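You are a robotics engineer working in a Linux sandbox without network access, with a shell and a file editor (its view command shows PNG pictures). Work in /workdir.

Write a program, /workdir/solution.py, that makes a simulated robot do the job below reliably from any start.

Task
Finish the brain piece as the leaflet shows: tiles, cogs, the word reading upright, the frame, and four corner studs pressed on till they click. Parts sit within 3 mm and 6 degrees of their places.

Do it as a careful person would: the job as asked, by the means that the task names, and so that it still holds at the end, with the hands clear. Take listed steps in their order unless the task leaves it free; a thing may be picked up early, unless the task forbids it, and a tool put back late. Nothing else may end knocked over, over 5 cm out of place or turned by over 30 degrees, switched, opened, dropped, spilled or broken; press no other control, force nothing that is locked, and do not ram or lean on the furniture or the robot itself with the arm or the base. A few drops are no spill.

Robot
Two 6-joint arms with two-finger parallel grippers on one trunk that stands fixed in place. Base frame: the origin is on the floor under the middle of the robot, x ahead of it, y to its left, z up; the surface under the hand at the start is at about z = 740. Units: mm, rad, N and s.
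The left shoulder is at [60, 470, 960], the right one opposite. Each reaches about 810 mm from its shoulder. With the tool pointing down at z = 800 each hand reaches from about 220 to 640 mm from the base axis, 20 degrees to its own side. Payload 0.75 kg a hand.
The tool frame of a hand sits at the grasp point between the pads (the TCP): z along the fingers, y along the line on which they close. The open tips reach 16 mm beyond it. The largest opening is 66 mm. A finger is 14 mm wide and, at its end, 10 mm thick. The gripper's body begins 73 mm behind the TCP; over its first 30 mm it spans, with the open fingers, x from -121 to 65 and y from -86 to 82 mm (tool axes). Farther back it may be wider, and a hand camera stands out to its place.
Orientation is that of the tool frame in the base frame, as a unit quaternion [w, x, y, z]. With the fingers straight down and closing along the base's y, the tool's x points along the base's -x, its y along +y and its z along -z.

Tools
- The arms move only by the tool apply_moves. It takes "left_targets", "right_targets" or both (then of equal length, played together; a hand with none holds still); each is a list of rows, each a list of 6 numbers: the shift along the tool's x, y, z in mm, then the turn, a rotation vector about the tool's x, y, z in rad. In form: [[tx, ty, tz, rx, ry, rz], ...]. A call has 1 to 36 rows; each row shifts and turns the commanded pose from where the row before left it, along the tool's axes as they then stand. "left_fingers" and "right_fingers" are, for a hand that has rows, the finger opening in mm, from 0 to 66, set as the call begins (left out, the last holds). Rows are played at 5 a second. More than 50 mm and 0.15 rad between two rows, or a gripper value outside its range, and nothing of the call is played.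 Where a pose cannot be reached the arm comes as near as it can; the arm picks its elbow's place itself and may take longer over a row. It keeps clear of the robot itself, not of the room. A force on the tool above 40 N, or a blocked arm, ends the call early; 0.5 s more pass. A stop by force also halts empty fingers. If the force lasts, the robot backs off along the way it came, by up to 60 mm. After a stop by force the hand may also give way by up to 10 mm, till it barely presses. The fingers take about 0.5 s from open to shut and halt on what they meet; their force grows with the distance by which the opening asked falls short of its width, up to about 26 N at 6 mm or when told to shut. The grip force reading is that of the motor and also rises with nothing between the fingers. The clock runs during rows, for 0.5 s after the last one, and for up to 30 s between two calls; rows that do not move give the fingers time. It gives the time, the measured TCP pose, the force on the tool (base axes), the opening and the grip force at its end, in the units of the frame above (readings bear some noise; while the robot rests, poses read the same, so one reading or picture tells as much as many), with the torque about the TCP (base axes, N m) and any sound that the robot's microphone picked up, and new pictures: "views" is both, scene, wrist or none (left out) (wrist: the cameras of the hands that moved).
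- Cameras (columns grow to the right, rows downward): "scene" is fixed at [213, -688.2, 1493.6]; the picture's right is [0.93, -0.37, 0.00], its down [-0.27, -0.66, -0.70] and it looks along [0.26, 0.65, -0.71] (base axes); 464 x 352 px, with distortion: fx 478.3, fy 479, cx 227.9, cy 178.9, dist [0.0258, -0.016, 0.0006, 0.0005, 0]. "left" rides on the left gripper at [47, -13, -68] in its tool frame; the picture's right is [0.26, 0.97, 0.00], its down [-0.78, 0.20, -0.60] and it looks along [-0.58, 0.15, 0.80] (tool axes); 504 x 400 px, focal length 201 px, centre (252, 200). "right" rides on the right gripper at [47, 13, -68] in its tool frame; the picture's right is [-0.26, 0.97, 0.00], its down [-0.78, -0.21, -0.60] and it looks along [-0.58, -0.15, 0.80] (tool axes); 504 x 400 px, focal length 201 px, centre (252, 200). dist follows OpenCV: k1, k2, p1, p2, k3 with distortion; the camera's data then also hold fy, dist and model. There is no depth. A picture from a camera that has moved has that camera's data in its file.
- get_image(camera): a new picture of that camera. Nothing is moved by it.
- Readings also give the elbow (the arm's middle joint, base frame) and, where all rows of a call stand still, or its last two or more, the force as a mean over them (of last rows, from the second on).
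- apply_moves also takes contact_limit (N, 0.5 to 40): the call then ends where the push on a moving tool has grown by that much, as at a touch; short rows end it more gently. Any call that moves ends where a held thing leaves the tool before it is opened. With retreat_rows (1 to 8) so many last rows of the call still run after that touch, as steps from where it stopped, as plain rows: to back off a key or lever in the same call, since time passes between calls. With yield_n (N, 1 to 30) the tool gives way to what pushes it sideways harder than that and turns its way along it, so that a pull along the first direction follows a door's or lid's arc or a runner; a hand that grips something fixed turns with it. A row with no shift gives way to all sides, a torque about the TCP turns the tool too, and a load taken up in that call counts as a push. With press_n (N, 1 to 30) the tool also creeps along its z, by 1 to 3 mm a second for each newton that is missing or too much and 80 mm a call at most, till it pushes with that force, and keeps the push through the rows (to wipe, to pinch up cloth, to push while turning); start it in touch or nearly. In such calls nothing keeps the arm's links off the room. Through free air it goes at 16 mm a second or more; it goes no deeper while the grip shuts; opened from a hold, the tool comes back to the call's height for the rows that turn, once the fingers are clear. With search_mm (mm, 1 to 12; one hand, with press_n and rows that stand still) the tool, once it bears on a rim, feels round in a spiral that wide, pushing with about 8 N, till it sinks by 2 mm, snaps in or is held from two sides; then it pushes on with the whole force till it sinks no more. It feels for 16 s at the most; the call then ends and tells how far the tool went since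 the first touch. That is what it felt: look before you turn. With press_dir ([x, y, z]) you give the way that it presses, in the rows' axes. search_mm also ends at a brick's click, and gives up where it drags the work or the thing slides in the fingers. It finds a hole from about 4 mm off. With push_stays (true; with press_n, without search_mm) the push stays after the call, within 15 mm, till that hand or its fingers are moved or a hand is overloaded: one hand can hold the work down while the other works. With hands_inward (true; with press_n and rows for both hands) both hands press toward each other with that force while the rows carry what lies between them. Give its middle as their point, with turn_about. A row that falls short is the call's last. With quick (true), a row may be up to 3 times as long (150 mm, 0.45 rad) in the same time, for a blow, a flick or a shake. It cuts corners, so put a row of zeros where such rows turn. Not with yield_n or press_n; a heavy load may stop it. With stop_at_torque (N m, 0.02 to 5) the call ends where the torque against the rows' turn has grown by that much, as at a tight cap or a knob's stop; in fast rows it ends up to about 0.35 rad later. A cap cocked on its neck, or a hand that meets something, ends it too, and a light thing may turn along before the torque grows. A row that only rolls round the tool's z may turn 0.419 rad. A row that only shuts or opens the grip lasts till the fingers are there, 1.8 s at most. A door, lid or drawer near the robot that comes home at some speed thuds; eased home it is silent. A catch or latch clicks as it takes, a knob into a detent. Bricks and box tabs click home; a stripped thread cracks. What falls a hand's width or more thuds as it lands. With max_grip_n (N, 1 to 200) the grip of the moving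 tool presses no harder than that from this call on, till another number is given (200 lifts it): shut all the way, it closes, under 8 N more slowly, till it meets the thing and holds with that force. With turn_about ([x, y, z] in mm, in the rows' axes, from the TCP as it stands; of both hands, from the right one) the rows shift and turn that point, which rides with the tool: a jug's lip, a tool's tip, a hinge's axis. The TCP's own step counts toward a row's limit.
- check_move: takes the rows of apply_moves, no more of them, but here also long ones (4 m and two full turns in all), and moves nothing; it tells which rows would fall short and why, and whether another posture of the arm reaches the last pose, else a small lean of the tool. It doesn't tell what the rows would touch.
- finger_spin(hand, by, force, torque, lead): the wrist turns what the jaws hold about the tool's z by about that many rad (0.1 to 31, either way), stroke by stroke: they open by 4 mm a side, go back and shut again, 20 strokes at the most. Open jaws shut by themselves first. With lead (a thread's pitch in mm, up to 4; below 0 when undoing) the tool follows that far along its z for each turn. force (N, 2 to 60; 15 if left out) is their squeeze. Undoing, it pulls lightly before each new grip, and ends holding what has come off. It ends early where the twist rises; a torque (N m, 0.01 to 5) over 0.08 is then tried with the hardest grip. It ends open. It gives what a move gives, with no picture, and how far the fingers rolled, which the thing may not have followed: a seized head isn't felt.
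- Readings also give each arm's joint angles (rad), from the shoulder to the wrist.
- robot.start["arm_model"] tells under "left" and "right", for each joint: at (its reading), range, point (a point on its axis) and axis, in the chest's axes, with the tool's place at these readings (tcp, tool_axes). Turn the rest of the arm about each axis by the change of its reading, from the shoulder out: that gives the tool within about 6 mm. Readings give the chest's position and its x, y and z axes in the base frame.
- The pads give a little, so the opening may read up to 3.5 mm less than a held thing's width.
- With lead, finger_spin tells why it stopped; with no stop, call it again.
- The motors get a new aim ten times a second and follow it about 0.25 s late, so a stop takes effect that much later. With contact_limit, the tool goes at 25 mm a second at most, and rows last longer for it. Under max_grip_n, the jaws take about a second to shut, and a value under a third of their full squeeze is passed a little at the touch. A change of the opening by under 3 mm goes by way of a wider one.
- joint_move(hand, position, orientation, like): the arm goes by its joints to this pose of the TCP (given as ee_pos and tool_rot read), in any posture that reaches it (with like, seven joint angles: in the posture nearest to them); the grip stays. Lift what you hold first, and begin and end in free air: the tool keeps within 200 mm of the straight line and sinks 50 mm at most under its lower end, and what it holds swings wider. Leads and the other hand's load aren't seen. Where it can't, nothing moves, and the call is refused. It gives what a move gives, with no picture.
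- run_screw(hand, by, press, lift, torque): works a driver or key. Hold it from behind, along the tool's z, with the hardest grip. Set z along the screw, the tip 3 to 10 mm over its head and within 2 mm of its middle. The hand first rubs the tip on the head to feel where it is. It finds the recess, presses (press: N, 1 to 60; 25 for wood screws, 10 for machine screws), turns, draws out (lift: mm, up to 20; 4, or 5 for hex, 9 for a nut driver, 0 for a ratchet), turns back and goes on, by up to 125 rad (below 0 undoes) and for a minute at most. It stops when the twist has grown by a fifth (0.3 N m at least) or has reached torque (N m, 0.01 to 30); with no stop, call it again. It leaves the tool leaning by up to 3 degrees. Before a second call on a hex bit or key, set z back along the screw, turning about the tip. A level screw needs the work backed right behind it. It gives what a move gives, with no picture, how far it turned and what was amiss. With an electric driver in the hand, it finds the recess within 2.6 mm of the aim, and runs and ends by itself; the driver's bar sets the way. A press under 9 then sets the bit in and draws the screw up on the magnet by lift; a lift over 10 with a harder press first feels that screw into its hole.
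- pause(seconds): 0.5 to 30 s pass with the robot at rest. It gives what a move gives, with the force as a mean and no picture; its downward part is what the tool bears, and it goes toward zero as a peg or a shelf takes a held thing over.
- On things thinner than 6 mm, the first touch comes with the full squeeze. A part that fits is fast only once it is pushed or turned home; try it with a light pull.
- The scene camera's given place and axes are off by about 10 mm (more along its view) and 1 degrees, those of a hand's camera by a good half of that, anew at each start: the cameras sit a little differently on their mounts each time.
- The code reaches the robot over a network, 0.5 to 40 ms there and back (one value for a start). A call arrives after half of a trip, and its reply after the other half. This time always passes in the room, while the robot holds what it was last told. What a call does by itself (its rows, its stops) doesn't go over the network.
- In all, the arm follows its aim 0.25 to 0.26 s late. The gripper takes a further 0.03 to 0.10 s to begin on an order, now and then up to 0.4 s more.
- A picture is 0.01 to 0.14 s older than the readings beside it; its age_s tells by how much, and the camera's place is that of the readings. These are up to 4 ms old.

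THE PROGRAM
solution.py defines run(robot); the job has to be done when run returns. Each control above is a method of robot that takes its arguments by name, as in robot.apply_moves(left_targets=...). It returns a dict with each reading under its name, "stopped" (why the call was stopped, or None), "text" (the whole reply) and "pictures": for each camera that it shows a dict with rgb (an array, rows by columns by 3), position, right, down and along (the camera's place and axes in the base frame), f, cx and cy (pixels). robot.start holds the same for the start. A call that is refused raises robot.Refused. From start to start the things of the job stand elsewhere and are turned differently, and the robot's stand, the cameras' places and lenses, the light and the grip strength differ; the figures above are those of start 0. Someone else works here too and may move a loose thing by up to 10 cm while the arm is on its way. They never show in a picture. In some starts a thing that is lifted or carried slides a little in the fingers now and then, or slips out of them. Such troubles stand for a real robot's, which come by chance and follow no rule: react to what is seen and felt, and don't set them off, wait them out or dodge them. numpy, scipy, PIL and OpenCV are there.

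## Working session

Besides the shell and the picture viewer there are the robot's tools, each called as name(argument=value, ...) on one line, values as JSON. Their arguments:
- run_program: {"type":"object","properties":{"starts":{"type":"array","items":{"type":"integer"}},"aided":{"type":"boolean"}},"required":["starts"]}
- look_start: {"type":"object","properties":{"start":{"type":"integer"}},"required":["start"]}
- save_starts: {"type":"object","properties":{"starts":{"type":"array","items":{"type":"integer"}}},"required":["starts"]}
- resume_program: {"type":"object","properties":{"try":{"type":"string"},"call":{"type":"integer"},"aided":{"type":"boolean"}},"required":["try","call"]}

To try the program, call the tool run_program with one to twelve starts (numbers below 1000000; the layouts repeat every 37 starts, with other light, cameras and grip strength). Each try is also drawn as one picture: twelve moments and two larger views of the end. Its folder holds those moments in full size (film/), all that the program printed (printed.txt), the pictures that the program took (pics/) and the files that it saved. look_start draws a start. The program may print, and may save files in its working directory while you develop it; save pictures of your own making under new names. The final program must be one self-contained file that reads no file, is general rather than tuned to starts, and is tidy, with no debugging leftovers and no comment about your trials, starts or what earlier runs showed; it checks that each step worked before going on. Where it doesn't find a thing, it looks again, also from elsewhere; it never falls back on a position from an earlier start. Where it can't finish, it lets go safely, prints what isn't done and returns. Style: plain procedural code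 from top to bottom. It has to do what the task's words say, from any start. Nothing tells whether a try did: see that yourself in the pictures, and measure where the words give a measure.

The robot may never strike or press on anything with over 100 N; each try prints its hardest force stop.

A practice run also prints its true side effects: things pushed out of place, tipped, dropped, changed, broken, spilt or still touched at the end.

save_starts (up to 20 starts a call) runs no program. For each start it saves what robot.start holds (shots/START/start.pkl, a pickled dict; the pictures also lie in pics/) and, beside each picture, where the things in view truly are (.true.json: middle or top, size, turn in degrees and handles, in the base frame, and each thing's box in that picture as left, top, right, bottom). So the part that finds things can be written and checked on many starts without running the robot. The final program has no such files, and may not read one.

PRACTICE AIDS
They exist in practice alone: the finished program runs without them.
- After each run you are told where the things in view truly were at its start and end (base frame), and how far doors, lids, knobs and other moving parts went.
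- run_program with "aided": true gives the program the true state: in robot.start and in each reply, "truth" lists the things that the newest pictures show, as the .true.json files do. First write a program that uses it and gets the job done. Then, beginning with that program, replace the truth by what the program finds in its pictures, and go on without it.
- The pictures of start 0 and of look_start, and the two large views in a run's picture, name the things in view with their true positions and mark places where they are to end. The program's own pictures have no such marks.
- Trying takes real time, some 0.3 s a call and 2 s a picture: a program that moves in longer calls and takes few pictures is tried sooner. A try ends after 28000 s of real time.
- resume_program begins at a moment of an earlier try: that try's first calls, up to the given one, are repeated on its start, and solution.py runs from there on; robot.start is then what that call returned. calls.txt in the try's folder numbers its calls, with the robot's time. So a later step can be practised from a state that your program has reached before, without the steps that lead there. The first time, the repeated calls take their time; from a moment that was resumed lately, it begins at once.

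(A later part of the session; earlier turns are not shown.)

```bash
cd /workdir; cat src/70_plan.py src/75_hand.py src/90_main.py
```

```text
# ---------------------------------------------------------------- planning

PLANNED_REACH = 596.0
LEANS = np.arange(-30, 51, 5) * DEG
# Cuts through a finger: z, x from and to, and y from and to beyond the tip.
FINGER_CUTS = [(16.5, -2, 9, 0, 4), (10, -4, 10.5, 0, 7), (2, -6.5, 11.5, 1, 10), (-8, -10, 13.5, 2, 13),
               (-21, -14, 16, 3, 18), (-35, -19, 20, 4, 45), (-55, -26, 24, 6, 55)]
BODY_POINTS = ([(x, y, -73) for x in (-35, 35) for y in (-86, -43, 0, 43, 86)]
               + [(x, y, z) for y in (-28, 0, 28) for x, z in ((68, -73), (47, -64), (-80, -73), (-121, -73), (-121, -135))]
               + [(x, y, -200) for x in (-45, 45) for y in (-45, 45)])
TIP = np.array([3.5, 0, 16.2])


def obstacles(job, skip=None):
    return ([job["board"], job["leaflet"], (job["panel"], job["panel shape"])]
            + [(thing["pose"], thing["kind"]) for thing in job["placed"] + job["loose"] if thing is not skip])


def height_maps(job, skip=None):
    """The height of everything on a millimetre grid: with a slight margin, with a wide one, and its lows."""
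    x, y = map_grid(1.0)
    top = np.full((x.size, y.size), TABLE_Z, np.float32)
    for frame, model in obstacles(job, skip):
        corners = carry(frame, model["corners"])[:, :2] - MAP_LOW
        rows, columns = (slice(max(int(low), 0), max(int(high) + 2, 0)) for low, high in zip(corners.min(0), corners.max(0)))
        for planes in model["solids"]:
            nx, ny, nz, offset = moved_solid(frame, planes).T[..., None, None]
            nz = np.where(abs(nz) < 1e-6, 1e-6, nz)
            z = -(nx * x[rows] + ny * y[:, columns] + offset) / nz
            upper, lower = np.where(nz > 0, z, np.inf).min(0), np.where(nz < 0, z, -np.inf).max(0)
            top[rows, columns] = np.maximum(top[rows, columns], np.where(upper > lower, upper, 0))
    near, wide = (cv2.getStructuringElement(cv2.MORPH_ELLIPSE, (size, size)) for size in (5, 17))
    return {"near": cv2.dilate(top, near), "wide": cv2.dilate(top, wide),
            "low": cv2.erode(np.where(table_depth(job, x, y) > 0, top, np.float32(0)), wide)}


def look_up(heights, points):
    cells = np.clip(np.round(points[..., :2] - MAP_LOW).astype(int), 0, np.array(heights.shape) - 1)
    return heights[cells[..., 0], cells[..., 1]]


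def hand_points(widths, gap):
    """Points on the hand, for each width of a grip that opens by the gap on each side."""
    fingers = np.array([(x, side * y, z, side) for z, x0, x1, y0, y1 in FINGER_CUTS for side in (-1, 1)
                        for x in (x0, (x0 + x1) / 2, x1) for y in (y0, (y0 + y1 + gap) / 2, y1 + gap)])
    points = np.vstack([fingers, np.c_[BODY_POINTS, np.zeros(len(BODY_POINTS))]])
    return points[:, :3] + np.multiply.outer(np.asarray(widths) / 2, np.outer(points[:, 3], [0, 1, 0]))


def carry_all(frames, points):
    return points @ frames[..., :3, :3].swapaxes(-1, -2) + frames[..., None, :3, 3]


def within_limits(hand, tools, reach):
    joints = backward(hand, tools) / DEG
    return ((wrist_reach(hand, tools) < reach) & (joints[..., 1] < 64) & (joints[..., 2] < 65) & (abs(joints[..., 3]) < 75)
            & (joints[..., 4] > 18) & (joints[..., 4] < 118) & (abs(joints[..., 5]) < 165))


def tool_costs(world, hand, tools, widths, gap):
    """How awkward each tool pose is; endless where the arm can't take it or the hand would touch something."""
    costs = np.full(tools.shape[:-2], np.inf)
    able = within_limits(hand, tools, PLANNED_REACH)
    tools = tools[able]
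    points = carry_all(tools, hand_points(np.broadcast_to(widths, able.shape)[able], gap))
    touching, crowded = (points[..., 2] - look_up(world[name], points) < 0.3 for name in ("near", "wide"))
    joints = backward(hand, tools)
    cost = (((1 + tools[:, 2, 2]) * 12) + (tools[:, 2, 1] / 0.12) ** 2 + (joints[:, 5] / 2.5) ** 2 + (joints[:, 3] / 0.9) ** 2
            + (np.maximum(wrist_reach(hand, tools) - 560, 0) / 28) ** 2 + 0.25 * crowded.sum(1))
    costs[able] = np.where(touching.any(1), np.inf, cost)
    return costs


def resting_frame(thing):
    """The frame at a part's middle, within the part, whose axes are its own and whose z points up the most."""
    rot = max(Rotation.create_group("O").as_matrix(), key=lambda rot: (thing["pose"][:3, :3] @ rot)[2, 2] + 1e-3 * rot.trace())
    return pose(np.round(rot), UP * thing["kind"]["size"][2] / 2)


def grasp_table(kind, rest, rough=False):
    """The ways to hold a part that rests like this: tool poses in the part's frame, like ones along the first axis.

    Rough ways meet the part askew; they only serve to fetch it from where no square grip reaches.
    """
    upright, on_end, is_round = rest[2, 2] > 0.5, abs(rest[2, 2]) > 0.5, kind["turns"] == ROUND
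    extent, rows = abs(rest[:3, :3]).T @ kind["size"], []
    turns, count = kind["turns"] if upright else 1, ROUND if is_round and on_end else 4
    offsets = {200: np.arange(-20, 66, 16 if rough else 8), 60: (-14, 0, 14)}.get(kind["size"][0], (0,))
    skews = np.array([0] if count == ROUND or not rough else [-30, -15, 0, 15, 30]) * DEG
    rolls = np.array([-18, -9, 0, 9, 18] if rough else [0]) * DEG
    for heading in np.arange(count // turns) * 2 * np.pi / count:
        ahead, closing = rot_z(heading).T[:2]
        width = kind["size"][0] if count == ROUND else abs(closing) @ extent
        if width > 61 or (is_round and abs(rest[2, :3] @ closing) > 0.5):
            continue
        for lean, offset, higher, skew, roll in product(LEANS, offsets if width < 50 else (0,), (0, 3), skews, rolls):
            if upright:
                contact = UP * (kind["grip"] + 5.5 * abs(np.sin(lean)) + higher - extent[2] / 2)
            else:
                contact = UP * (higher / 2 - 1) - rest[2, :3] * 2.5 * is_round
            rot = rot_z(heading + skew) @ rot_x(roll) @ tool_rot(0, lean)
            wide = width / np.cos(skew) + 24 * abs(np.tan(skew)) + 10 * abs(np.sin(roll))
            cost = (0.6 * higher + 3 * (width > 50) + (skew / 0.2) ** 2
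                    + (((offset - 44) / 30) ** 2 if extent[0] > 100 else abs(offset) / 10))
            if wide < 62 and (BODY_POINTS @ rot[2]).min() - TIP @ rot[2] + contact[2] > extent[2] / 2 + 4:
                rows.append((rest @ pose(rot, contact - offset * ahead - rot @ TIP), wide, cost, lean, heading))
    table = dict(zip(("tools", "width", "cost", "lean", "heading"), map(np.array, zip(*rows))))
    return dict(table, tools=np.array([level(0, 0, 0, turn * 2 * np.pi / turns) @ table["tools"] for turn in range(turns)]))


def grasp_costs(world, hand, frame, table, gap, wanted=True):
    """For each way to hold a part at this pose, its cost and which of the like ones is best."""
    costs = np.full(table["tools"].shape[:2], np.inf)
    wanted = np.broadcast_to(wanted, costs.shape[1])
    if wanted.any():
        costs[:, wanted] = tool_costs(world, hand, frame @ table["tools"][:, wanted], table["width"][wanted], gap)
    return costs.min(0), costs.argmin(0)


def free_spots(world, kind):
    """Level poses on bare, flat ground with room for a part and the fingers round it."""
    half = kind["size"][:2] / 2 + [4, 12] if kind["size"][0] > 100 else np.full(2, kind["size"][0] / 2 + 14)
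    patch = np.array([(u, v, 0) for u, v in product(*(np.linspace(-reach, reach, int(reach / 6) + 2) for reach in half))])
    places = np.array(list(product(np.arange(230, 620, 12.0), np.arange(-408, 409, 24.0), [0])))
    found = []
    for yaw in np.arange(0, 360, 30) * DEG:
        spots = np.tile(level(0, 0, 0, yaw), (len(places), 1, 1))
        spots[:, :3, 3] = places
        spots[:, 2, 3] = look_up(world["near"], carry_all(spots, patch)).max(1)
        lows = look_up(world["low"], carry_all(spots, patch * [*np.maximum(1 - 16 / half, 0), 0])).min(1)
        found.append(spots[(spots[:, 2, 3] < BOARD_Z + 0.5) & (spots[:, 2, 3] - lows < 0.5)])
    return np.vstack(found)


def plan_entry(hand, table, choice, like, put, final):
    return {"hand": hand, "grasp": table["tools"][like, choice], "width": table["width"][choice], "put": put,
            "final": final}


def plan_transfer(job, world, thing, goal, table, picks):
    """Straight to the goal if one hand can do that, else to a spot from which one can; None if there is no way."""
    kind = thing["kind"]
    ends = {hand: grasp_costs(world, hand, shift(0, 0, 1.5) @ goal, table, 2.5) for hand in HANDS}
    places = {hand: ends[hand][0] + table["cost"] for hand in HANDS}
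    hand = min(HANDS, key=lambda hand: (picks[hand][0] + places[hand]).min())
    choice = np.argmin(picks[hand][0] + places[hand])
    if np.isfinite(picks[hand][0][choice] + places[hand][choice]) and not thing.get("askew"):
        put = goal @ table["tools"][ends[hand][1][choice], choice]
        return plan_entry(hand, table, choice, picks[hand][1][choice], put, True)
    if not any(np.isfinite(picks[hand][0]).any() for hand in HANDS):
        return None
    spots = free_spots(world, kind)
    spots = spots[np.arctan2(spots[:, 1, 0], spots[:, 0, 0]) % (2 * np.pi) < 2 * np.pi / kind["turns"] - 0.01]
    giver, taker = (min(HANDS, key=lambda hand: costs[hand].min()) for costs in ({h: picks[h][0] for h in HANDS}, places))
    far = np.maximum(*(np.linalg.norm(spots[:, :2, 3] - shoulder(hand)[:2], axis=1) for hand in (giver, taker)))
    near = np.linalg.norm(spots[:, :2, 3] - thing["pose"][:2, 3], axis=1)
    best, found = (np.inf, None), 0
    for spot in spots[np.argsort(np.maximum(far, 480) + 0.1 * near)][:500]:
        onward = min((grasp_costs(world, hand, spot, table, 5, np.isfinite(places[hand]))[0] + places[hand]).min() for hand in HANDS)
        for hand in HANDS if np.isfinite(onward) else ():
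            puts, likes = grasp_costs(world, hand, spot, table, 5, np.isfinite(picks[hand][0]))
            costs = onward + puts + picks[hand][0] + table["cost"]
            choice = np.argmin(costs)
            found += np.isfinite(costs[choice])
            if costs[choice] < best[0]:
                put = spot @ table["tools"][likes[choice], choice]
                best = costs[choice], plan_entry(hand, table, choice, picks[hand][1][choice], put, False)
        if found > 25:
            break
    return best[1]


def plan_set_down(world, thing, rest, table, picks, turns):
    """Brings a part to a handy spot, tipping it toward upright by one of the given turns on the way."""
    kind, best = thing["kind"], (np.inf, None)
    spots = free_spots(world, kind)
    wanted_tilt = 0 if rest[2, 2] > -0.5 else np.pi / 2
    for hand, turn in product(HANDS, np.array(turns) * DEG):
        away = np.linalg.norm(spots[:, :2, 3] - shoulder(hand)[:2], axis=1)
        awkward = ((away - 420) / 70) ** 2 + np.linalg.norm(spots[:, :2, 3] - thing["pose"][:2, 3], axis=1) / 200
        costs = picks[hand][0] + table["cost"] + 12 * (1 - np.cos(table["lean"] + turn)) + 3 * (abs(turn) < 65 * DEG)
        tipped = np.array([pose(rot_y(-turn) @ rot_z(-heading)) @ inverse(rest) for heading in table["heading"]])
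        useful = (abs(np.arccos(np.clip(tipped[:, 2, 2], -1, 1)) - wanted_tilt) < 35 * DEG) | (turn == 0)
        costs[~useful | (table["lean"] + turn < LEANS[0] - 0.01) | (table["lean"] + turn > LEANS[-1] + 0.01)] = np.inf
        for choice in [choice for choice in np.argsort(costs)[:6] if np.isfinite(costs[choice])]:
            targets = spots @ shift(0, 0, -carry(tipped[choice], kind["corners"])[:, 2].min()) @ tipped[choice]
            tools = targets @ table["tools"][0, choice]
            order = np.argsort(awkward + 1e3 * ~within_limits(hand, tools, PLANNED_REACH))[:400]
            total = costs[choice] + awkward[order] + tool_costs(world, hand, tools[order], table["width"][choice], 5)
            if len(total) and total.min() < best[0]:
                best = total.min(), plan_entry(hand, table, choice, picks[hand][1][choice],
                                               tools[order[np.argmin(total)]], False)
    return best[1]


def plan_move(job, thing, goal):
    """The next pick and put that brings a part toward its goal, or None."""
    world, rest = height_maps(job, thing), resting_frame(thing)
    for gap, rough in ((5, False), (2.5, False), (4, True)):
        table = grasp_table(thing["kind"], rest, rough)
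        picks = {hand: grasp_costs(world, hand, thing["pose"], table, gap) for hand in HANDS}
        if rough:
            plan = None
        elif rest[2, 2] > 0.5:
            plan = plan_transfer(job, world, thing, goal, table, picks)
        else:
            plan = plan_set_down(world, thing, rest, table, picks, (-70, -60, 60, 70))
        if not plan and gap < 5:
            plan = plan_set_down(world, thing, rest, table, picks, (0,))
        if plan:
            return dict(plan, gap=gap, rough=rough)
    return None


# ---------------------------------------------------------------- getting about

CARRY_Z = 803.0


def raised(frame, height):
    return shift(0, 0, height) @ frame


def travel(job, hand, tool, load=(), drop=0, **options):
    """Moves to a pose by the shortest of a few routes that is clear; the load lists points that ride along."""
    for other in HANDS:
        if other != hand and not job[other]["parked"]:
            park(job, other)
    job[hand]["parked"] = False
    points = np.vstack([hand_points(66.0, 0), *load])
    heights, start, routes = height_maps(job)["wide"], tool_now(job, hand), []
    for higher, back in product((0, 40, 90), (0, 60, 120, 200)):
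        stops = [raised(end, max(CARRY_Z + higher - carry(end, points)[:, 2].min(), least))
                 for end, least in ((start, 0), (tool, drop))]
        stops[1:1] = [shift(-back, 0, 0) @ stop for stop in stops if back]
        steps = np.array([step for ends in zip(stops, stops[1:]) for step in glide(hand, *ends, 15)])
        swept = carry_all(steps, points)
        brushing = np.maximum(look_up(heights, swept) + 6 - swept[..., 2], 0).max(1).sum()
        routes.append((5 * brushing + 100 * (~within_limits(hand, steps, MOST_REACH + 4)).sum() + higher + back, stops))
    stops = min(routes, key=lambda route: route[0])[1]
    note("  travel", hand, "%.0f" % min(route[0] for route in routes), tool[:3, 3])  #DBG
    return move(job, hand, [stop for stop in stops if min(abs(stop - end).max() for end in (start, tool)) > 3] + [tool],
                **options)


def park(job, hand):
    travel(job, hand, mirrored(hand, *REST))
    job[hand]["parked"] = True


def viewpoints(job, thing):
    """A hand and two poses side by side from which its camera sees a part well."""
    kind, middle, best = thing["kind"], middle_of(thing), (np.inf,)
    world, length = height_maps(job, thing), kind["size"][0]
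    marks = middle + np.outer(np.linspace(-0.5, 0.5, 7) * length, thing["pose"][:3, 0])
    for hand, far in product(HANDS, (75, 120)):
        rots = [tool_rot(azimuth(hand, middle) + turn * DEG, lean * DEG)
                for turn in range(-75, 76, 15) for lean in range(-10, 46, 5)]
        tools = np.array([[pose(rot, middle - rot @ (22, aside, far + 0.45 * length)) for rot in rots] for aside in (-45, 45)])
        local = (marks - tools[..., None, :3, 3]) @ tools[..., :3, :3]
        unseen = hidden(MOUNT[hand][:3, 3], local.reshape(-1, 3), finger_solids(66.0), 3).reshape(local.shape[:-1])
        unseen |= ~in_picture(job[hand]["lens"], carry(inverse(MOUNT[hand]), local), 15)
        rays = middle + unit(carry_all(tools, MOUNT[hand][None, :3, 3]) - middle) * np.arange(15, 90, 5)[:, None]
        covered = (look_up(world["near"], rays) > rays[..., 2]).any(-1)
        costs = (tool_costs(world, hand, tools, 66.0, 0) + 8 * unseen.mean(-1) + 6 * covered).sum(0)
        cost = costs.min() + far / 20 + job[hand]["parked"] + np.linalg.norm(middle - shoulder(hand)) / 100
        if cost < best[0]:
            best = (cost, hand, list(tools[:, np.argmin(costs)]))
    return best[1:]


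def inspect(job, spotted):
    """Looks closely where a part was spotted; returns it with its measured pose, or None if it isn't there."""
    found = viewpoints(job, spotted)
    views = []
    if found:
        hand, tools = found
        views = [travel(job, hand, tools[0], opening=66, look=True), move(job, hand, tools[1:], look=True)]
        remember(job, views, 1.9)
    detect(job)
    alike = [(np.linalg.norm((middle_of(thing) - middle_of(spotted))[:2]), number)
             for number, thing in enumerate(job["loose"]) if thing["kind"] is spotted["kind"]]
    distance, number = min(alike, default=(np.inf, None))
    thing = job["loose"].pop(number) if distance < 25 else spotted
    known = bool(views) and recognise(job, thing, views)
    note("  inspect", spotted["kind"]["name"], "dist %.0f" % distance, known, "%.2f" % thing.get("match", 0), middle_of(thing), "tilt %.0f yaw %.0f" % (tilt_of(thing["pose"]) / DEG, yaw_of(thing["pose"]) / DEG), thing.get("askew"))  #DBG
    for view in views: snap(job, "inspect", view, [(thing["pose"], thing["kind"])])  #DBG
    if known:
        job["loose"].append(thing)
        return thing
    if distance < 25:
        job["mistaken"].append(thing)
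    return None


# ---------------------------------------------------------------- picking up

def still_there(job, thing, view):
    """Corrects a part's pose by a view from just above it."""
    fit = fit_shape(thing["kind"], thing["pose"], [sight_of(job, view)], thing["pose"],
                    held_to([1.5, 1.5, 1.0, 0.7 * DEG, 0.7 * DEG, 1.5 * DEG]), (7, 5, 4, 3, 2, 2))
    note("  hover %.2f n %d" % (fit["match"], fit["count"]), fit["pose"][:3, 3] - thing["pose"][:3, 3], untwist(inverse(thing["pose"]) @ fit["pose"])[3:] / DEG)  #DBG
    snap(job, "hover", view, [(fit["pose"], thing["kind"])])  #DBG
    if fit["match"] > 0.35:
        thing["pose"] = fit["pose"]
    return fit["match"] > 0.35


def measure_held(job, hold, view):
    """Fits the pose of the held part in the tool frame; False if the view doesn't show it there."""
    kind, sight = hold["kind"], sight_of(job, view, margin=0.7)
    sights = [(view, inverse(view_tool(job, view)) @ sight[1], *sight[2:])]
    to_tool = frame_shift_matrix(shift(*-TIP) @ hold["pose"])
    spin = 6 if kind["turns"] == ROUND else 1
    stiffness = to_tool.T @ held_to([1.0, 0.4, 0.6, 0.6 * DEG, 1.0 * DEG, 0.6 * DEG]) @ to_tool
    stiffness[5, :] /= spin
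    stiffness[:, 5] /= spin
    fit = fit_shape(kind, hold["pose"], sights, hold["pose"], stiffness, (6, 4, 3, 2, 2))
    note("  held %.2f n %d w %.1f" % (fit["match"], fit["count"], view["width"]), untwist(fit["pose"] @ inverse(hold["pose"]))[3:] / DEG, fit["pose"][:3, 3] - hold["pose"][:3, 3])  #DBG
    snap(job, "held", view, [(view_tool(job, view) @ fit["pose"], kind)])  #DBG
    if fit["match"] > 0.35:
        hold["pose"] = fit["pose"]
    return fit["match"] > 0.35


def pick(job, thing, plan):
    """Takes a part; returns how it is held, or None with the hand empty and clear of it."""
    hand, grasp, kind = plan["hand"], plan["grasp"], thing["kind"]
    up = (thing["pose"] @ resting_frame(thing))[:3, 2]
    above, opening = shift(*20 * up), min(plan["width"] + 2 * plan["gap"], 66)
    view = travel(job, hand, raised(above @ thing["pose"] @ grasp, 30), opening=66, look=True)
    if not still_there(job, thing, view):
        return None
    view = move(job, hand, [above @ thing["pose"] @ grasp], opening=opening, look=True)
    if not still_there(job, thing, view):
        return None
    tool = thing["pose"] @ grasp
    left = lower(job, hand, shift(*TIP), tool @ shift(*TIP), 4.5, 0, up[:2] / up[2])
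    if left < 4:
        send(job, hand, [eased(job, hand)])
        send(job, hand, [], opening=0)
    note("  closed w %.1f of %.1f" % (job[hand]["width"], plan["width"]), carry(inverse(tool_now(job, hand)) @ tool, TIP) - TIP, job["reply"][hand + "_grasp_force"])  #DBG
    if left >= 4 or job[hand]["width"] < 8:
        let_go(job, hand, opening)
        return None
    hold = {"hand": hand, "kind": kind, "pose": inverse(tool_now(job, hand)) @ thing["pose"]}
    hold["pose"][1, 3] -= carry(hold["pose"] @ grasp, TIP)[1]
    job["loose"] = [other for other in job["loose"] if other is not thing]
    forget(job, thing)
    view = move(job, hand, [raised(above @ tool, 15)], look=True)
    measure_held(job, hold, view)
    return hold


def let_go(job, hand, opening):
    send(job, hand, [], opening=opening)
    return move(job, hand, [raised(tool_now(job, hand), 35)], stride=12)


# ---------------------------------------------------------------- putting down

def load_of(hold):
    kind = hold["kind"]
    half = kind["size"] / 2
    return carry(hold["pose"], list(product(np.linspace(-half[0], half[0], 9), (-half[1], half[1]), (0, 2 * half[2]))))


def set_down(job, hold, plan):
    """Puts the held part on the ground; returns where it should now lie."""
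    hand, kind = hold["hand"], hold["kind"]
    view = travel(job, hand, raised(plan["put"], 18), load_of(hold), 20, look=True)
    measure_held(job, hold, view)
    corners = carry(plan["put"] @ hold["pose"], kind["corners"])
    tool = raised(plan["put"], (ground_at(job, *corners[:, :2].T) - corners[:, 2]).max())
    lower(job, hand, np.eye(4), tool, 6)
    thing = {"kind": kind, "pose": tool_now(job, hand) @ hold["pose"]}
    let_go(job, hand, min(plan["width"] + 9, 66))
    return thing


def placed_things(job):
    return [(thing["pose"], thing["kind"]) for thing in job["placed"]]


def local_panel(job, views, start, hold=None):
    """The panel's pose as the views near one place show it."""
    sights = [sight_of(job, view, placed_things(job) + ([(view_tool(job, view) @ hold["pose"], hold["kind"])] if hold else []))
              for view in views]
    to_tool = frame_shift_matrix(inverse(view_tool(job, views[-1])) @ start)
    stiffness = to_tool.T @ held_to([1.5] * 3 + [0.4 * DEG] * 3) @ to_tool
    fit = fit_shape(job["panel shape"], start, sights, job["panel"], stiffness, (6, 4, 3, 2, 2))
    at = carry(inverse(start), view_tool(job, views[-1])[:3, 3])  #DBG
    note("  panel %.2f n %d" % (fit["match"], fit["count"]), carry(fit["pose"], at) - carry(job["panel"], at), untwist(inverse(job["panel"]) @ fit["pose"])[3:] / DEG)  #DBG
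    snap(job, "panel", views[-1], [(fit["pose"], job["panel shape"])], placed_things(job) + ([(view_tool(job, views[-1]) @ hold["pose"], hold["kind"])] if hold else []))  #DBG
    return fit


def nearest_turn(kind, goal, frame):
    """The goal, turned by the part's symmetry to lie nearest to a pose."""
    turn = yaw_of(inverse(goal) @ frame)
    return goal @ level(0, 0, 0, turn if kind["turns"] == ROUND else turn - wrap(turn, 2 * np.pi / kind["turns"]))


def spiral(job, hand, radius):
    """Circles outward and back with the light push that the aim now has."""
    parts = np.linspace(0, 1, 25)[1:]
    radii, angles = radius * np.minimum(parts / 0.6, 1), parts * 6 * np.pi
    nudge(job, hand, list(np.c_[radii * np.cos(angles), radii * np.sin(angles), 0 * parts]) + [np.zeros(3)])


def insert(job, hold, plan, place):
    """Guides the held part into its place on the panel and lets go; True if it went in."""
    hand, kind, panel = hold["hand"], hold["kind"], job["panel"]
    entry = kind["entry"]
    for attempt in range(3):
        goal = nearest_turn(kind, panel @ place, plan["put"] @ hold["pose"])
        view = travel(job, hand, raised(goal, entry + 18) @ inverse(hold["pose"]), load_of(hold), 20, look=True)
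        measure_held(job, hold, view)
        panel = local_panel(job, [view], panel, hold)["pose"]
        goal = nearest_turn(kind, panel @ place, tool_now(job, hand) @ hold["pose"])
        left = lower(job, hand, hold["pose"], goal, 2.3, entry)
        for radius in (1.8, 2.8):
            if left > entry - 3:
                spiral(job, hand, radius)
                note("  spiral", radius)  #DBG
                left = lower(job, hand, hold["pose"], goal, 1.5, entry + 3)
        view = send(job, hand, [], look=True)
        measure_held(job, hold, view)
        left = (tool_now(job, hand) @ hold["pose"] - goal)[2, 3]
        note("  left %.1f" % left)  #DBG
        if left < entry - 2.5:
            break
    if kind["name"] == "stud":
        for force in (8, 15, 22, 30):
            send(job, hand, [job[hand]["aim"]] * 8, press_n=force, press_dir=list(-tool_now(job, hand)[2, :3]))
            note("  pressed", force, untwist(inverse(goal) @ tool_now(job, hand) @ hold["pose"])[:3], job["reply"][hand + "_force"], job["reply"]["text"].split("chest axes")[-1][50:], {k: v for k, v in job["reply"].items() if not any(w in k for w in ("left", "right", "chest", "pictures", "truth", "text"))})  #DBG
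        measure_held(job, hold, send(job, hand, [], look=True))
        note("  aim check", untwist(inverse(job[hand]["aim"]) @ read_pose(job["reply"], hand)))  #DBG
    frame = nearest_turn(kind, panel @ place, tool_now(job, hand) @ hold["pose"])
    let_go(job, hand, min(plan["width"] + 5, 66))
    note("  aim check", untwist(inverse(job[hand]["aim"]) @ read_pose(job["reply"], hand)))  #DBG
    view = send(job, hand, [], opening=66, look=True)
    fit = fit_shape(kind, frame, [sight_of(job, view, [(panel, job["panel shape"])])], frame, held_to([2, 2, 2, 0.1, 0.1, 0.2]), (6, 4, 3, 2, 2))
    note("  check %.2f" % fit["match"], untwist(inverse(frame) @ fit["pose"]) * [1, 1, 1, 57, 57, 57])  #DBG
    snap(job, "check", view, [(fit["pose"], kind)], [(panel, job["panel shape"])])  #DBG
    job["placed"].append({"kind": kind, "pose": job["panel"] @ inverse(panel) @ frame})
    return True


# ---------------------------------------------------------------- the job

def look_round(job):
    """Calibrates both arms and maps the table; False if the panel or the furniture isn't found."""
    views = {}
    for hand in HANDS:
        move(job, hand, [mirrored(hand, *REST)])
    for hand in HANDS:
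        views[hand] = survey(job, hand, SURVEY)
        job[hand].update(parked=True, lens=views[hand][0])
        if not (measure_fingers(job, hand, views[hand]) and learn_arm(job, hand, [views[hand][i] for i in (2, 3, 1, 4, 5, 0)])):
            return False
    for hand in HANDS:
        balance_colours(job, hand, views[hand])
    found = find_furniture(job, views["left"] + views["right"])
    remember(job, views["left"] + views["right"], 2.1)
    detect(job)
    note("SURVEY", found, job["panel"][:2, 3], yaw_of(job["panel"]) / DEG, [(t["kind"]["name"], "%.2f" % t["score"], *t["pose"][:2, 3].astype(int).tolist()) for t in job["loose"]])  #DBG
    return found


def do_step(job, name, place):
    goal, spotted = job["panel"] @ place, None
    for _ in range(8):
        alike = [thing for thing in job["loose"] if thing["kind"]["name"] == name]
        spotted = spotted or min(alike, key=lambda thing: np.linalg.norm(thing["pose"][:2, 3] - goal[:2, 3]), default=None)
        if not spotted:
            return False
        thing, spotted = inspect(job, spotted), None
        plan = thing and plan_move(job, thing, goal)
        if plan: note("  plan", plan["hand"], "final", plan["final"], "gap", plan["gap"], "rough", plan["rough"], "lean %.0f %.0f" % (180 - tilt_of(thing["pose"] @ plan["grasp"]) / DEG, 180 - tilt_of(plan["put"]) / DEG), plan["put"][:3, 3])  #DBG
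        hold = plan and pick(job, thing, plan)
        if hold and not plan["final"]:
            spotted = set_down(job, hold, plan)
        elif hold and insert(job, hold, plan, place):
            return True
    return False


def run(robot):
    robot = Logged(robot)  #DBG
    job = start_job(robot)
    if not look_round(job):
        print("The panel, the board or the leaflet wasn't found; nothing is done.")
        return
    for number, (name, place) in enumerate(STEPS):
        if number not in ONLY: continue  #DBG
        note("STEP", number, name); checkpoint(job, number)  #DBG
        if not do_step(job, name, place):
            print("Not done:", name)
    for hand in HANDS:
        if not job[hand]["parked"]:
            park(job, hand)
```

View /workdir/start0/pics/000_scene.png

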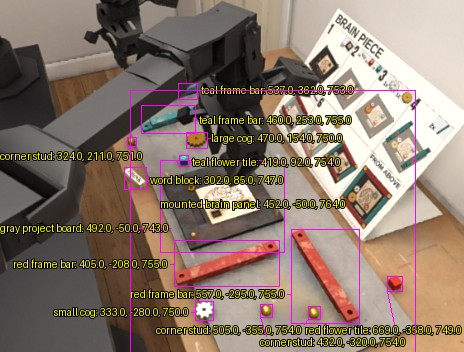

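```bash
cd /workdir; grep -v "lower" runs/011_start5/notes.txt | cut -c1-220 | head -150
```

```text
18|54|62 SURVEY True [452.91 -49.47] -89.59618323458348 [('teal bar', '0.91', 538, 322), ('teal bar', '0.85', 504, 246), ('red bar', '0.87', 562, -294), ('red bar', '0.80', 620, -294), ('word', '0.63', 520, 124), ('large
18|54|62 STEP 0 red tile
18|54|63   travel right 0 [ 493.83 -205.91  837.15]
20|72|76   inspect red tile dist 3 True 0.91 [ 499.46 -257.14  754.55] tilt 0 yaw -37 False
20|72|77   plan right final True gap 5 rough False lean 0 0 [429.17 -86.54 776.7 ]
20|72|77   travel right 0 [ 501.58 -254.35  820.75]
21|78|81   hover 0.95 n 90 [-0.61  0.23  0.54] [ 0.61  0.02 -0.28]
22|79|83   hover 0.94 n 90 [0.1  0.12 0.22] [ 0.77 -0.36 -0.3 ]
29|85|88   closed w 16.0 of 17.0 [-0.88 -0.35 -1.21] 32.7
30|87|91   held 0.94 n 51 w 16.0 [ 0.32 -0.76  0.07] [-0.65  0.04  0.05]
30|87|91   travel right 0 [429.39 -87.68 802.  ]
31|91|95   held 0.93 n 52 w 16.0 [0.09 0.27 0.15] [ 0.15  0.04 -0.08]
31|91|95   panel 0.93 n 160 [-0.25  0.26  0.38] [-0.03 -0.13 -0.  ]
47|102|113   held 0.74 n 50 w 16.0 [-0.04 -1.01  0.13] [-0.57  0.06  0.38]
47|102|113   left 0.5
49|106|116   aim check [ 3.34  3.68 19.69 -0.03  0.02 -0.  ]
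50|108|118   check 0.85 [ 0.62 -1.75  4.39 -2.81 -0.59 -1.05]
50|108|118 STEP 1 teal tile
50|108|119   travel right 0 [ 310. -400.  980.]
51|113|122   travel left 0 [587.78 116.73 838.7 ]
53|119|131   inspect teal tile dist 2 True 0.91 [575.53  72.58 754.31] tilt 0 yaw -167 False
53|119|131   plan left final False gap 5 rough False lean 25 25 [302.    37.98 764.03]
53|119|132   travel left 40 [573.26  82.34 819.83]
54|130|139   hover 0.74 n 70 [-0.32  0.2  -1.13] [-0.23  1.28 -0.07]
55|131|141   hover 0.69 n 70 [-0.02 -0.26  0.61] [-0.03  0.76 -0.72]
62|137|146   closed w 16.3 of 17.0 [ 0.73  0.26 -2.11] 33.1
63|138|150   held 0.93 n 47 w 16.3 [ 0.17 -0.69  0.14] [ 0.28  0.37 -1.15]
63|138|150   travel left 40 [302.    37.98 782.03]
65|148|160   held 0.91 n 47 w 16.3 [ 0.03 -0.8  -0.06] [-0.13 -0.06 -0.44]
71|154|167   travel left 0 [350.91  52.2  831.57]
73|160|176   inspect teal tile dist 3 True 0.88 [301.42  49.04 746.84] tilt 0 yaw 179 False
73|160|177   plan right final True gap 5 rough False lean 5 5 [497.45 -86.45 777.42]
73|160|177   travel left 0 [310. 400. 980.]
74|167|182   travel right 0 [301.44  51.11 813.76]
75|172|187   hover 0.91 n 90 [-0.59  1.23  0.6 ] [-0.6   0.17 -0.4 ]
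76|174|189   hover 0.87 n 90 [-0.25 -0.02  0.57] [-0.75 -0.91  0.76]
84|180|195   closed w 16.2 of 17.0 [-0.23 -0.06 -1.87] 33.4
85|182|197   held 0.92 n 51 w 16.2 [0.32 1.06 0.07] [-0.21 -0.15  0.01]
85|182|198   travel right 0 [496.66 -86.42 802.07]
86|188|204   held 0.90 n 51 w 16.2 [0.07 0.43 0.02] [ 0.12 -0.04  0.03]
86|188|204   panel 0.98 n 65 [ 0.77  0.57 -0.25] [-0.3  -0.27 -0.1 ]
99|197|219   held 0.65 n 51 w 16.2 [ 0.06  0.94 -0.1 ] [ 0.48  0.05 -0.41]
99|197|219   left 1.8
101|201|224   aim check [ 7.34 -4.71 23.74  0.02  0.03  0.01]
102|202|226   check 0.88 [-0.2   0.59  1.48 -0.58  1.97 -1.13]
102|202|226 STEP 2 small cog
102|202|226   travel right 0 [269.61  -6.73 833.9 ]
104|209|235   inspect small cog dist 159 True 0.83 [300.07 -50.81 744.79] tilt 0 yaw 13 False
104|209|236   plan left final True gap 5 rough False lean 10 10 [448.98   5.06 780.32]
104|209|236   travel right 0 [ 310. -400.  980.]
105|216|241   travel left 0 [300.37 -51.38 809.6 ]
106|221|246   hover 0.91 n 50 [ 0.14 -0.63 -1.01] [ 0.27  0.16 -0.17]
107|222|248   hover 0.88 n 50 [0.05 0.1  0.3 ] [-0.04 -0.1  -0.05]
114|228|254   closed w 29.8 of 32.0 [-0.14 -0.21 -0.61] 33.0
115|229|257   held 0.91 n 48 w 29.8 [-0.05 -0.13 -0.19] [-0.45  0.17 -0.14]
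115|229|257   travel left 0 [448.56   5.24 810.47]
116|233|262   held 0.90 n 48 w 29.8 [-0.22 -0.08 -0.1 ] [ 0.09  0.01 -0.19]
116|233|262   panel 0.95 n 165 [ 0.28  0.27 -0.1 ] [-0.03  0.1   0.07]
126|245|279   spiral 1.8
133|250|289   held 0.68 n 46 w 29.0 [-0.06  0.32 -1.71] [-0.67  0.06  0.05]
133|250|289   left 1.5
135|254|291   aim check [11.39  0.01 23.07 -0.    0.04 -0.  ]
136|255|293   check 0.89 [ 0.19 -0.01 -0.01  0.84 -0.74  5.81]
136|255|293 STEP 3 large cog
136|255|294   travel left 0 [385.51 302.82 847.1 ]
138|261|303   inspect large cog dist 0 True 0.86 [342.77 278.6  749.86] tilt 1 yaw 18 False
138|261|304   plan left final True gap 5 rough False lean 6 5 [407.39  -3.82 779.72]
138|261|304   travel left 0 [344.21 278.13 814.12]
139|268|308   hover 0.90 n 70 [0.1  0.07 0.37] [0.3  0.18 0.01]
140|270|309   hover 0.90 n 70 [ 0.03  0.09 -0.21] [0.3  0.09 0.04]
147|276|314   closed w 46.0 of 48.0 [0.33 0.45 0.01] 32.6
148|277|316   held 0.85 n 68 w 46.0 [-0.25  0.03  0.19] [-1.25  0.16 -1.01]
148|277|316   travel left 0 [406.63  -3.53 809.64]
149|282|322   held 0.84 n 68 w 46.0 [-0.32 -0.24 -0.47] [ 0.12  0.02 -0.19]
149|282|322   panel 0.96 n 233 [ 0.31  0.2  -0.11] [0.02 0.01 0.  ]
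163|292|334   held 0.82 n 68 w 46.0 [0.01 0.24 0.1 ] [0.02 0.03 0.16]
163|292|334   left 0.1
165|295|337   aim check [ 7.69  1.57 21.96 -0.02  0.04  0.  ]
166|296|339   check 0.87 [ 0.54  0.13  0.42  0.19 -0.17  0.33]
166|296|339 STEP 4 word
166|296|340   travel left 0 [310. 400. 980.]
167|302|343   travel right 0 [ 458.45 -112.83  855.5 ]
169|308|354   inspect word dist 133 True 0.54 [ 466.18 -158.15  750.51] tilt 96 yaw 0 False
169|308|356   plan right final False gap 2.5 rough False lean 9 15 [ 385.3  -216.41  769.55]
169|308|357   travel right 0 [ 466.3  -154.98  815.93]
170|318|363   hover 0.36 n 155 [-0.6   0.24 -0.08] [ 0.31  0.09 -0.09]
171|320|366   hover 0.33 n 155 [-0.04  0.35 -0.98] [-0.04 -0.1   0.09]
171|320|367   travel right 0 [ 316.29 -103.95  855.5 ]
173|326|378   inspect word dist 328 True 0.58 [ 341.23 -129.14  747.84] tilt 106 yaw 91 False
173|326|381   plan right final False gap 2.5 rough False lean 11 5 [ 390.24 -213.55  770.33]
173|326|381   travel right 0 [ 335.77 -129.45  814.09]
174|336|389   hover 0.74 n 155 [-0.11  1.19  0.04] [-4.52 -0.03 -0.27]
175|338|390   hover 0.77 n 155 [-3.96  0.29  4.83] [-0.55 -0.03 -0.18]
181|343|395   closed w 0.0 of 60.0 [-1.91  1.79 -0.77] 22.9
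183|347|398   travel right 0 [316.26 -82.24 854.08]
185|353|408   inspect word dist 309 True 0.56 [ 342.83 -107.93  747.86] tilt 87 yaw 90 False
185|353|409   plan right final False gap 5 rough False lean 7 50 [ 396.59 -216.    769.84]
185|353|409   travel right 0 [ 347.14 -107.9   813.99]
186|362|416   hover 0.76 n 155 [-2.28  0.06  0.71] [-4.05  0.09  0.03]
187|364|417   hover 0.59 n 155 [-0.36 -0.38  4.88] [ 0.92 -0.07 -0.17]
192|368|421   closed w 0.0 of 60.0 [-0.86  0.74  0.9 ] 25.3
194|371|424   travel right 0 [318.05 -63.29 855.85]
196|378|435   inspect word dist 292 True 0.60 [340.92 -91.93 748.22] tilt 105 yaw 90 False
196|378|437   plan right final False gap 2.5 rough False lean 5 10 [ 391.42 -212.87  768.35]
196|378|437   travel right 0 [337.9  -91.91 813.  ]
197|388|443   hover 0.80 n 155 [-0.78  0.8   0.4 ] [-2.44  0.    0.05]
198|389|445   hover 0.60 n 155 [0.34 0.37 1.57] [-1.76  0.14  0.39]
204|394|450   closed w 0.0 of 60.0 [-1.33  0.16 -0.46] 25.9
206|398|453   travel right 0 [317.56 -46.29 851.66]
208|404|464   inspect word dist 257 True 0.57 [342.68 -68.11 747.75] tilt 88 yaw 90 False
208|404|465   plan right final False gap 2.5 rough False lean 2 0 [ 389.03 -214.25  770.7 ]
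208|404|466   travel right 0 [345.04 -68.04 814.54]
209|415|472   hover 0.53 n 155 [-1.5   0.81  3.8 ] [1.11 0.04 0.09]
210|416|474   hover 0.54 n 155 [ 1.21  0.47 -4.62] [-1.12 -0.15 -0.48]
218|423|481   closed w 0.1 of 60.0 [ 0.3  -0.71 -0.12] 26.5
220|426|485   travel right 0 [318.15 -23.   848.93]
222|432|497   inspect word dist 243 True 0.55 [342.65 -53.61 747.81] tilt 90 yaw 90 False
222|432|499   plan right final False gap 2.5 rough False lean 0 0 [ 389.03 -214.25  769.2 ]
222|432|499   travel right 0 [346.15 -53.58 813.01]
223|442|509   hover 0.53 n 155 [-1.88 -0.66  5.33] [ 1.37 -0.08 -0.01]
224|444|511   hover 0.53 n 155 [ 0.93  0.39 -4.41] [-1.2  -0.   -0.16]
231|449|518   closed w 0.0 of 60.0 [-2.2  -0.61  0.51] 22.8
233|453|522   travel right 0 [316.77 -10.45 850.71]
235|459|535   inspect word dist 110 True 0.56 [342.35 -36.19 747.95] tilt 90 yaw 90 False
235|459|537   plan right final False gap 2.5 rough False lean 0 0 [ 389.03 -238.25  769.2 ]
235|459|537   travel right 0 [345.73 -36.2  813.16]
236|469|546   hover 0.54 n 155 [-1.65 -0.53  4.5 ] [ 1.13  0.02 -0.08]
237|470|548   hover 0.55 n 155 [ 0.9   1.03 -4.04] [-1.21 -0.1  -0.29]
245|477|556   closed w 0.0 of 60.0 [-0.98  0.57  0.1 ] 25.5
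247|480|559   travel right 0 [315.82   7.25 850.42]
249|486|572   inspect word dist 255 True 0.54 [342.29 -14.16 747.5 ] tilt 88 yaw 90 False
249|486|574   plan right final False gap 2.5 rough False lean 7 5 [ 387.8  -214.96  770.94]
249|486|574   travel right 0 [343.25 -14.12 814.49]
250|496|583   hover 0.53 n 155 [-0.87 -0.89  1.55] [ 0.19 -0.   -0.01]
251|498|586   hover 0.54 n 155 [ 2.55  0.01 -6.46] [-2.06 -0.13 -0.32]
258|503|595   closed w 65.5 of 60.0 [ 1.85 -2.73 11.08] 0.2
260|506|602 STEP 5 teal bar
260|506|603   travel right 0 [ 310. -400.  980.]
261|511|608   travel left 0 [551.34 238.93 921.29]
263|517|618   inspect teal bar dist 0 True 0.86 [505.58 245.89 754.56] tilt 0 yaw 177 False
263|517|618   plan left final True gap 5 rough False lean 0 0 [427.79  38.36 779.2 ]
263|517|619   travel left 0 [481.13 247.33 818.76]
264|524|625   hover 0.85 n 190 [ 0.31  0.64 -1.03] [-0.89  0.59 -0.02]
265|526|628   hover 0.79 n 178 [ 0.03 -0.21  0.03] [ 0.4   0.1  -0.14]
272|531|634   closed w 23.1 of 24.0 [ 0.32 -1.23 -0.91] 33.5
273|533|637   held 0.80 n 153 w 23.1 [-0.2  -0.07  0.32] [-0.37  0.05 -0.27]
273|533|638   travel left 0 [427.73  38.19 821.26]
274|537|643   held 0.86 n 148 w 23.1 [-0.29  0.55 -0.04] [ 0.15 -0.11 -0.83]
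274|537|643   panel 0.97 n 56 [1.28 0.69 0.5 ] [-0.15  0.22 -0.06]
286|546|658   held 0.83 n 105 w 23.0 [-0.3  -0.13 -0.08] [-0.04  0.13  0.21]
```

```bash
cd /workdir; ls runs/011_start5 | head -40; ls runs/011_start5/film; cat dev/sn.py; cat dev/jl.py; cat dev/only.py; cat dev/res.py
```

```text
calls.txt
film
film.png
job0.pkl
job1.pkl
job10.pkl
job11.pkl
job12.pkl
job2.pkl
job3.pkl
job4.pkl
job5.pkl
job6.pkl
job7.pkl
job8.pkl
job9.pkl
log.pkl
notes.txt
pics
printed.txt
snaps.pkl
solution.py
00_0s.png
01_40s.png
02_78s.png
03_113s.png
04_167s.png
05_240s.png
06_302s.png
07_442s.png
08_622s.png
09_809s.png
10_897s.png
11_996s.png
"""sn.py run call_from call_to [tags] [half] [scale] [cols]"""
import sys,pickle; sys.path.insert(0,'/workdir/dev'); from show import *
K=part_kinds(); K['panel']=panel_shape()
def snaps(run):
    with open(f'/workdir/runs/{run}/snaps.pkl','rb') as f:
        while True:
            try: s=pickle.load(f)
            except Exception: return
            s['view']['rgb']=s['view']['raw']*s['balance']; s['job']={h:{'errors':s['errors'][h]} for h in HANDS}; s['job'].update({'panel':s['panel'],'panel shape':K['panel']})
            s['items']=[(p,K[n]) for p,n in s['items']]; s['others']=[(p,K[n]) for p,n in s['others']]
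            yield s
if __name__=='__main__':
    a=sys.argv; tags=a[4].split(',') if len(a)>4 and a[4]!='all' else None; half=int(a[5]) if len(a)>5 else 70; scale=float(a[6]) if len(a)>6 else 2; cols=int(a[7]) if len(a)>7 else 5
    ims=[];lab=[]
    for run in a[1].split(','):
      for s in snaps(run):
        if int(a[2])<=s['call']<=int(a[3]) and (not tags or s['tag'] in tags):
            f,m=s['items'][0]; c=carry(f,[0,0,8]) if 'name' in m else carry(view_tool(s['job'],s['view']),[5,0,25])
            ims.append(overlay(s['job'],s['view'],s['items'],c if half else None,half,scale,s['others'])); lab.append(f"{s['call']} {s['tag']}")
    mont(ims[:40],cols,'/workdir/dev/a.png',1,lab); print(len(ims))
import sys,pickle; sys.path.insert(0,'/workdir/dev'); from core import *
np.set_printoptions(suppress=True,linewidth=220,precision=1,formatter={'float':lambda x:'%6.1f'%x})
def calls(run,S):
    st=pickle.load(open(f'/workdir/shots/{S}/start.pkl','rb')); aim={h:read_pose(st,h) for h in HANDS}; n=0
    with open(f'/workdir/runs/{run}/log.pkl','rb') as f:
        while True:
            try: name,a,r=pickle.load(f)
            except Exception: return
            n+=1
            for h in HANDS:
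                if h+'_targets' in a:
                    A=[]
                    for row in a[h+'_targets']: aim[h]=aim[h]@twist(row); A.append(backward(h,aim[h]))
                    yield n,h,np.array(A),backward(h,read_pose(r,h)),a,r
if __name__=='__main__':
    prev=None
    for n,h,A,q,a,r in calls(sys.argv[1],int(sys.argv[2])):
        if int(sys.argv[3])<=n<=int(sys.argv[4]):
            print(n,h[0],len(A),'push-q0',(A[-2]-prev)*1e3,'moved',(q-prev)*1e3,'push-q',(A[-2]-q)*1e3,'rest-q',(A[-1]-q)*1e3)
        prev=q
    print(r['left_ee_pos'],r['left_tool_rot'],r['left_joint angles'],r['text'])
ONLY = (0, 1, 2, 3, 4)
"""judge a pasted truth? no: prints goal positions for a layout"""
import sys,pickle; sys.path.insert(0,'dev'); from core import *
T=pickle.load(open('dev/truth0.pkl','rb')); K=part_kinds()
for S in sys.argv[1:]:
    p=[t for t in T[int(S)%37] if 'panel' in t['name']][0]; P=level(*p['centre'][:2],756,p['yaw']*DEG)
    print(S,p['centre'],p['yaw'],[(n,carry(P@g,[0,0,K[n]['size'][2]/2]).round(1).tolist()) for n,g in STEPS])
```

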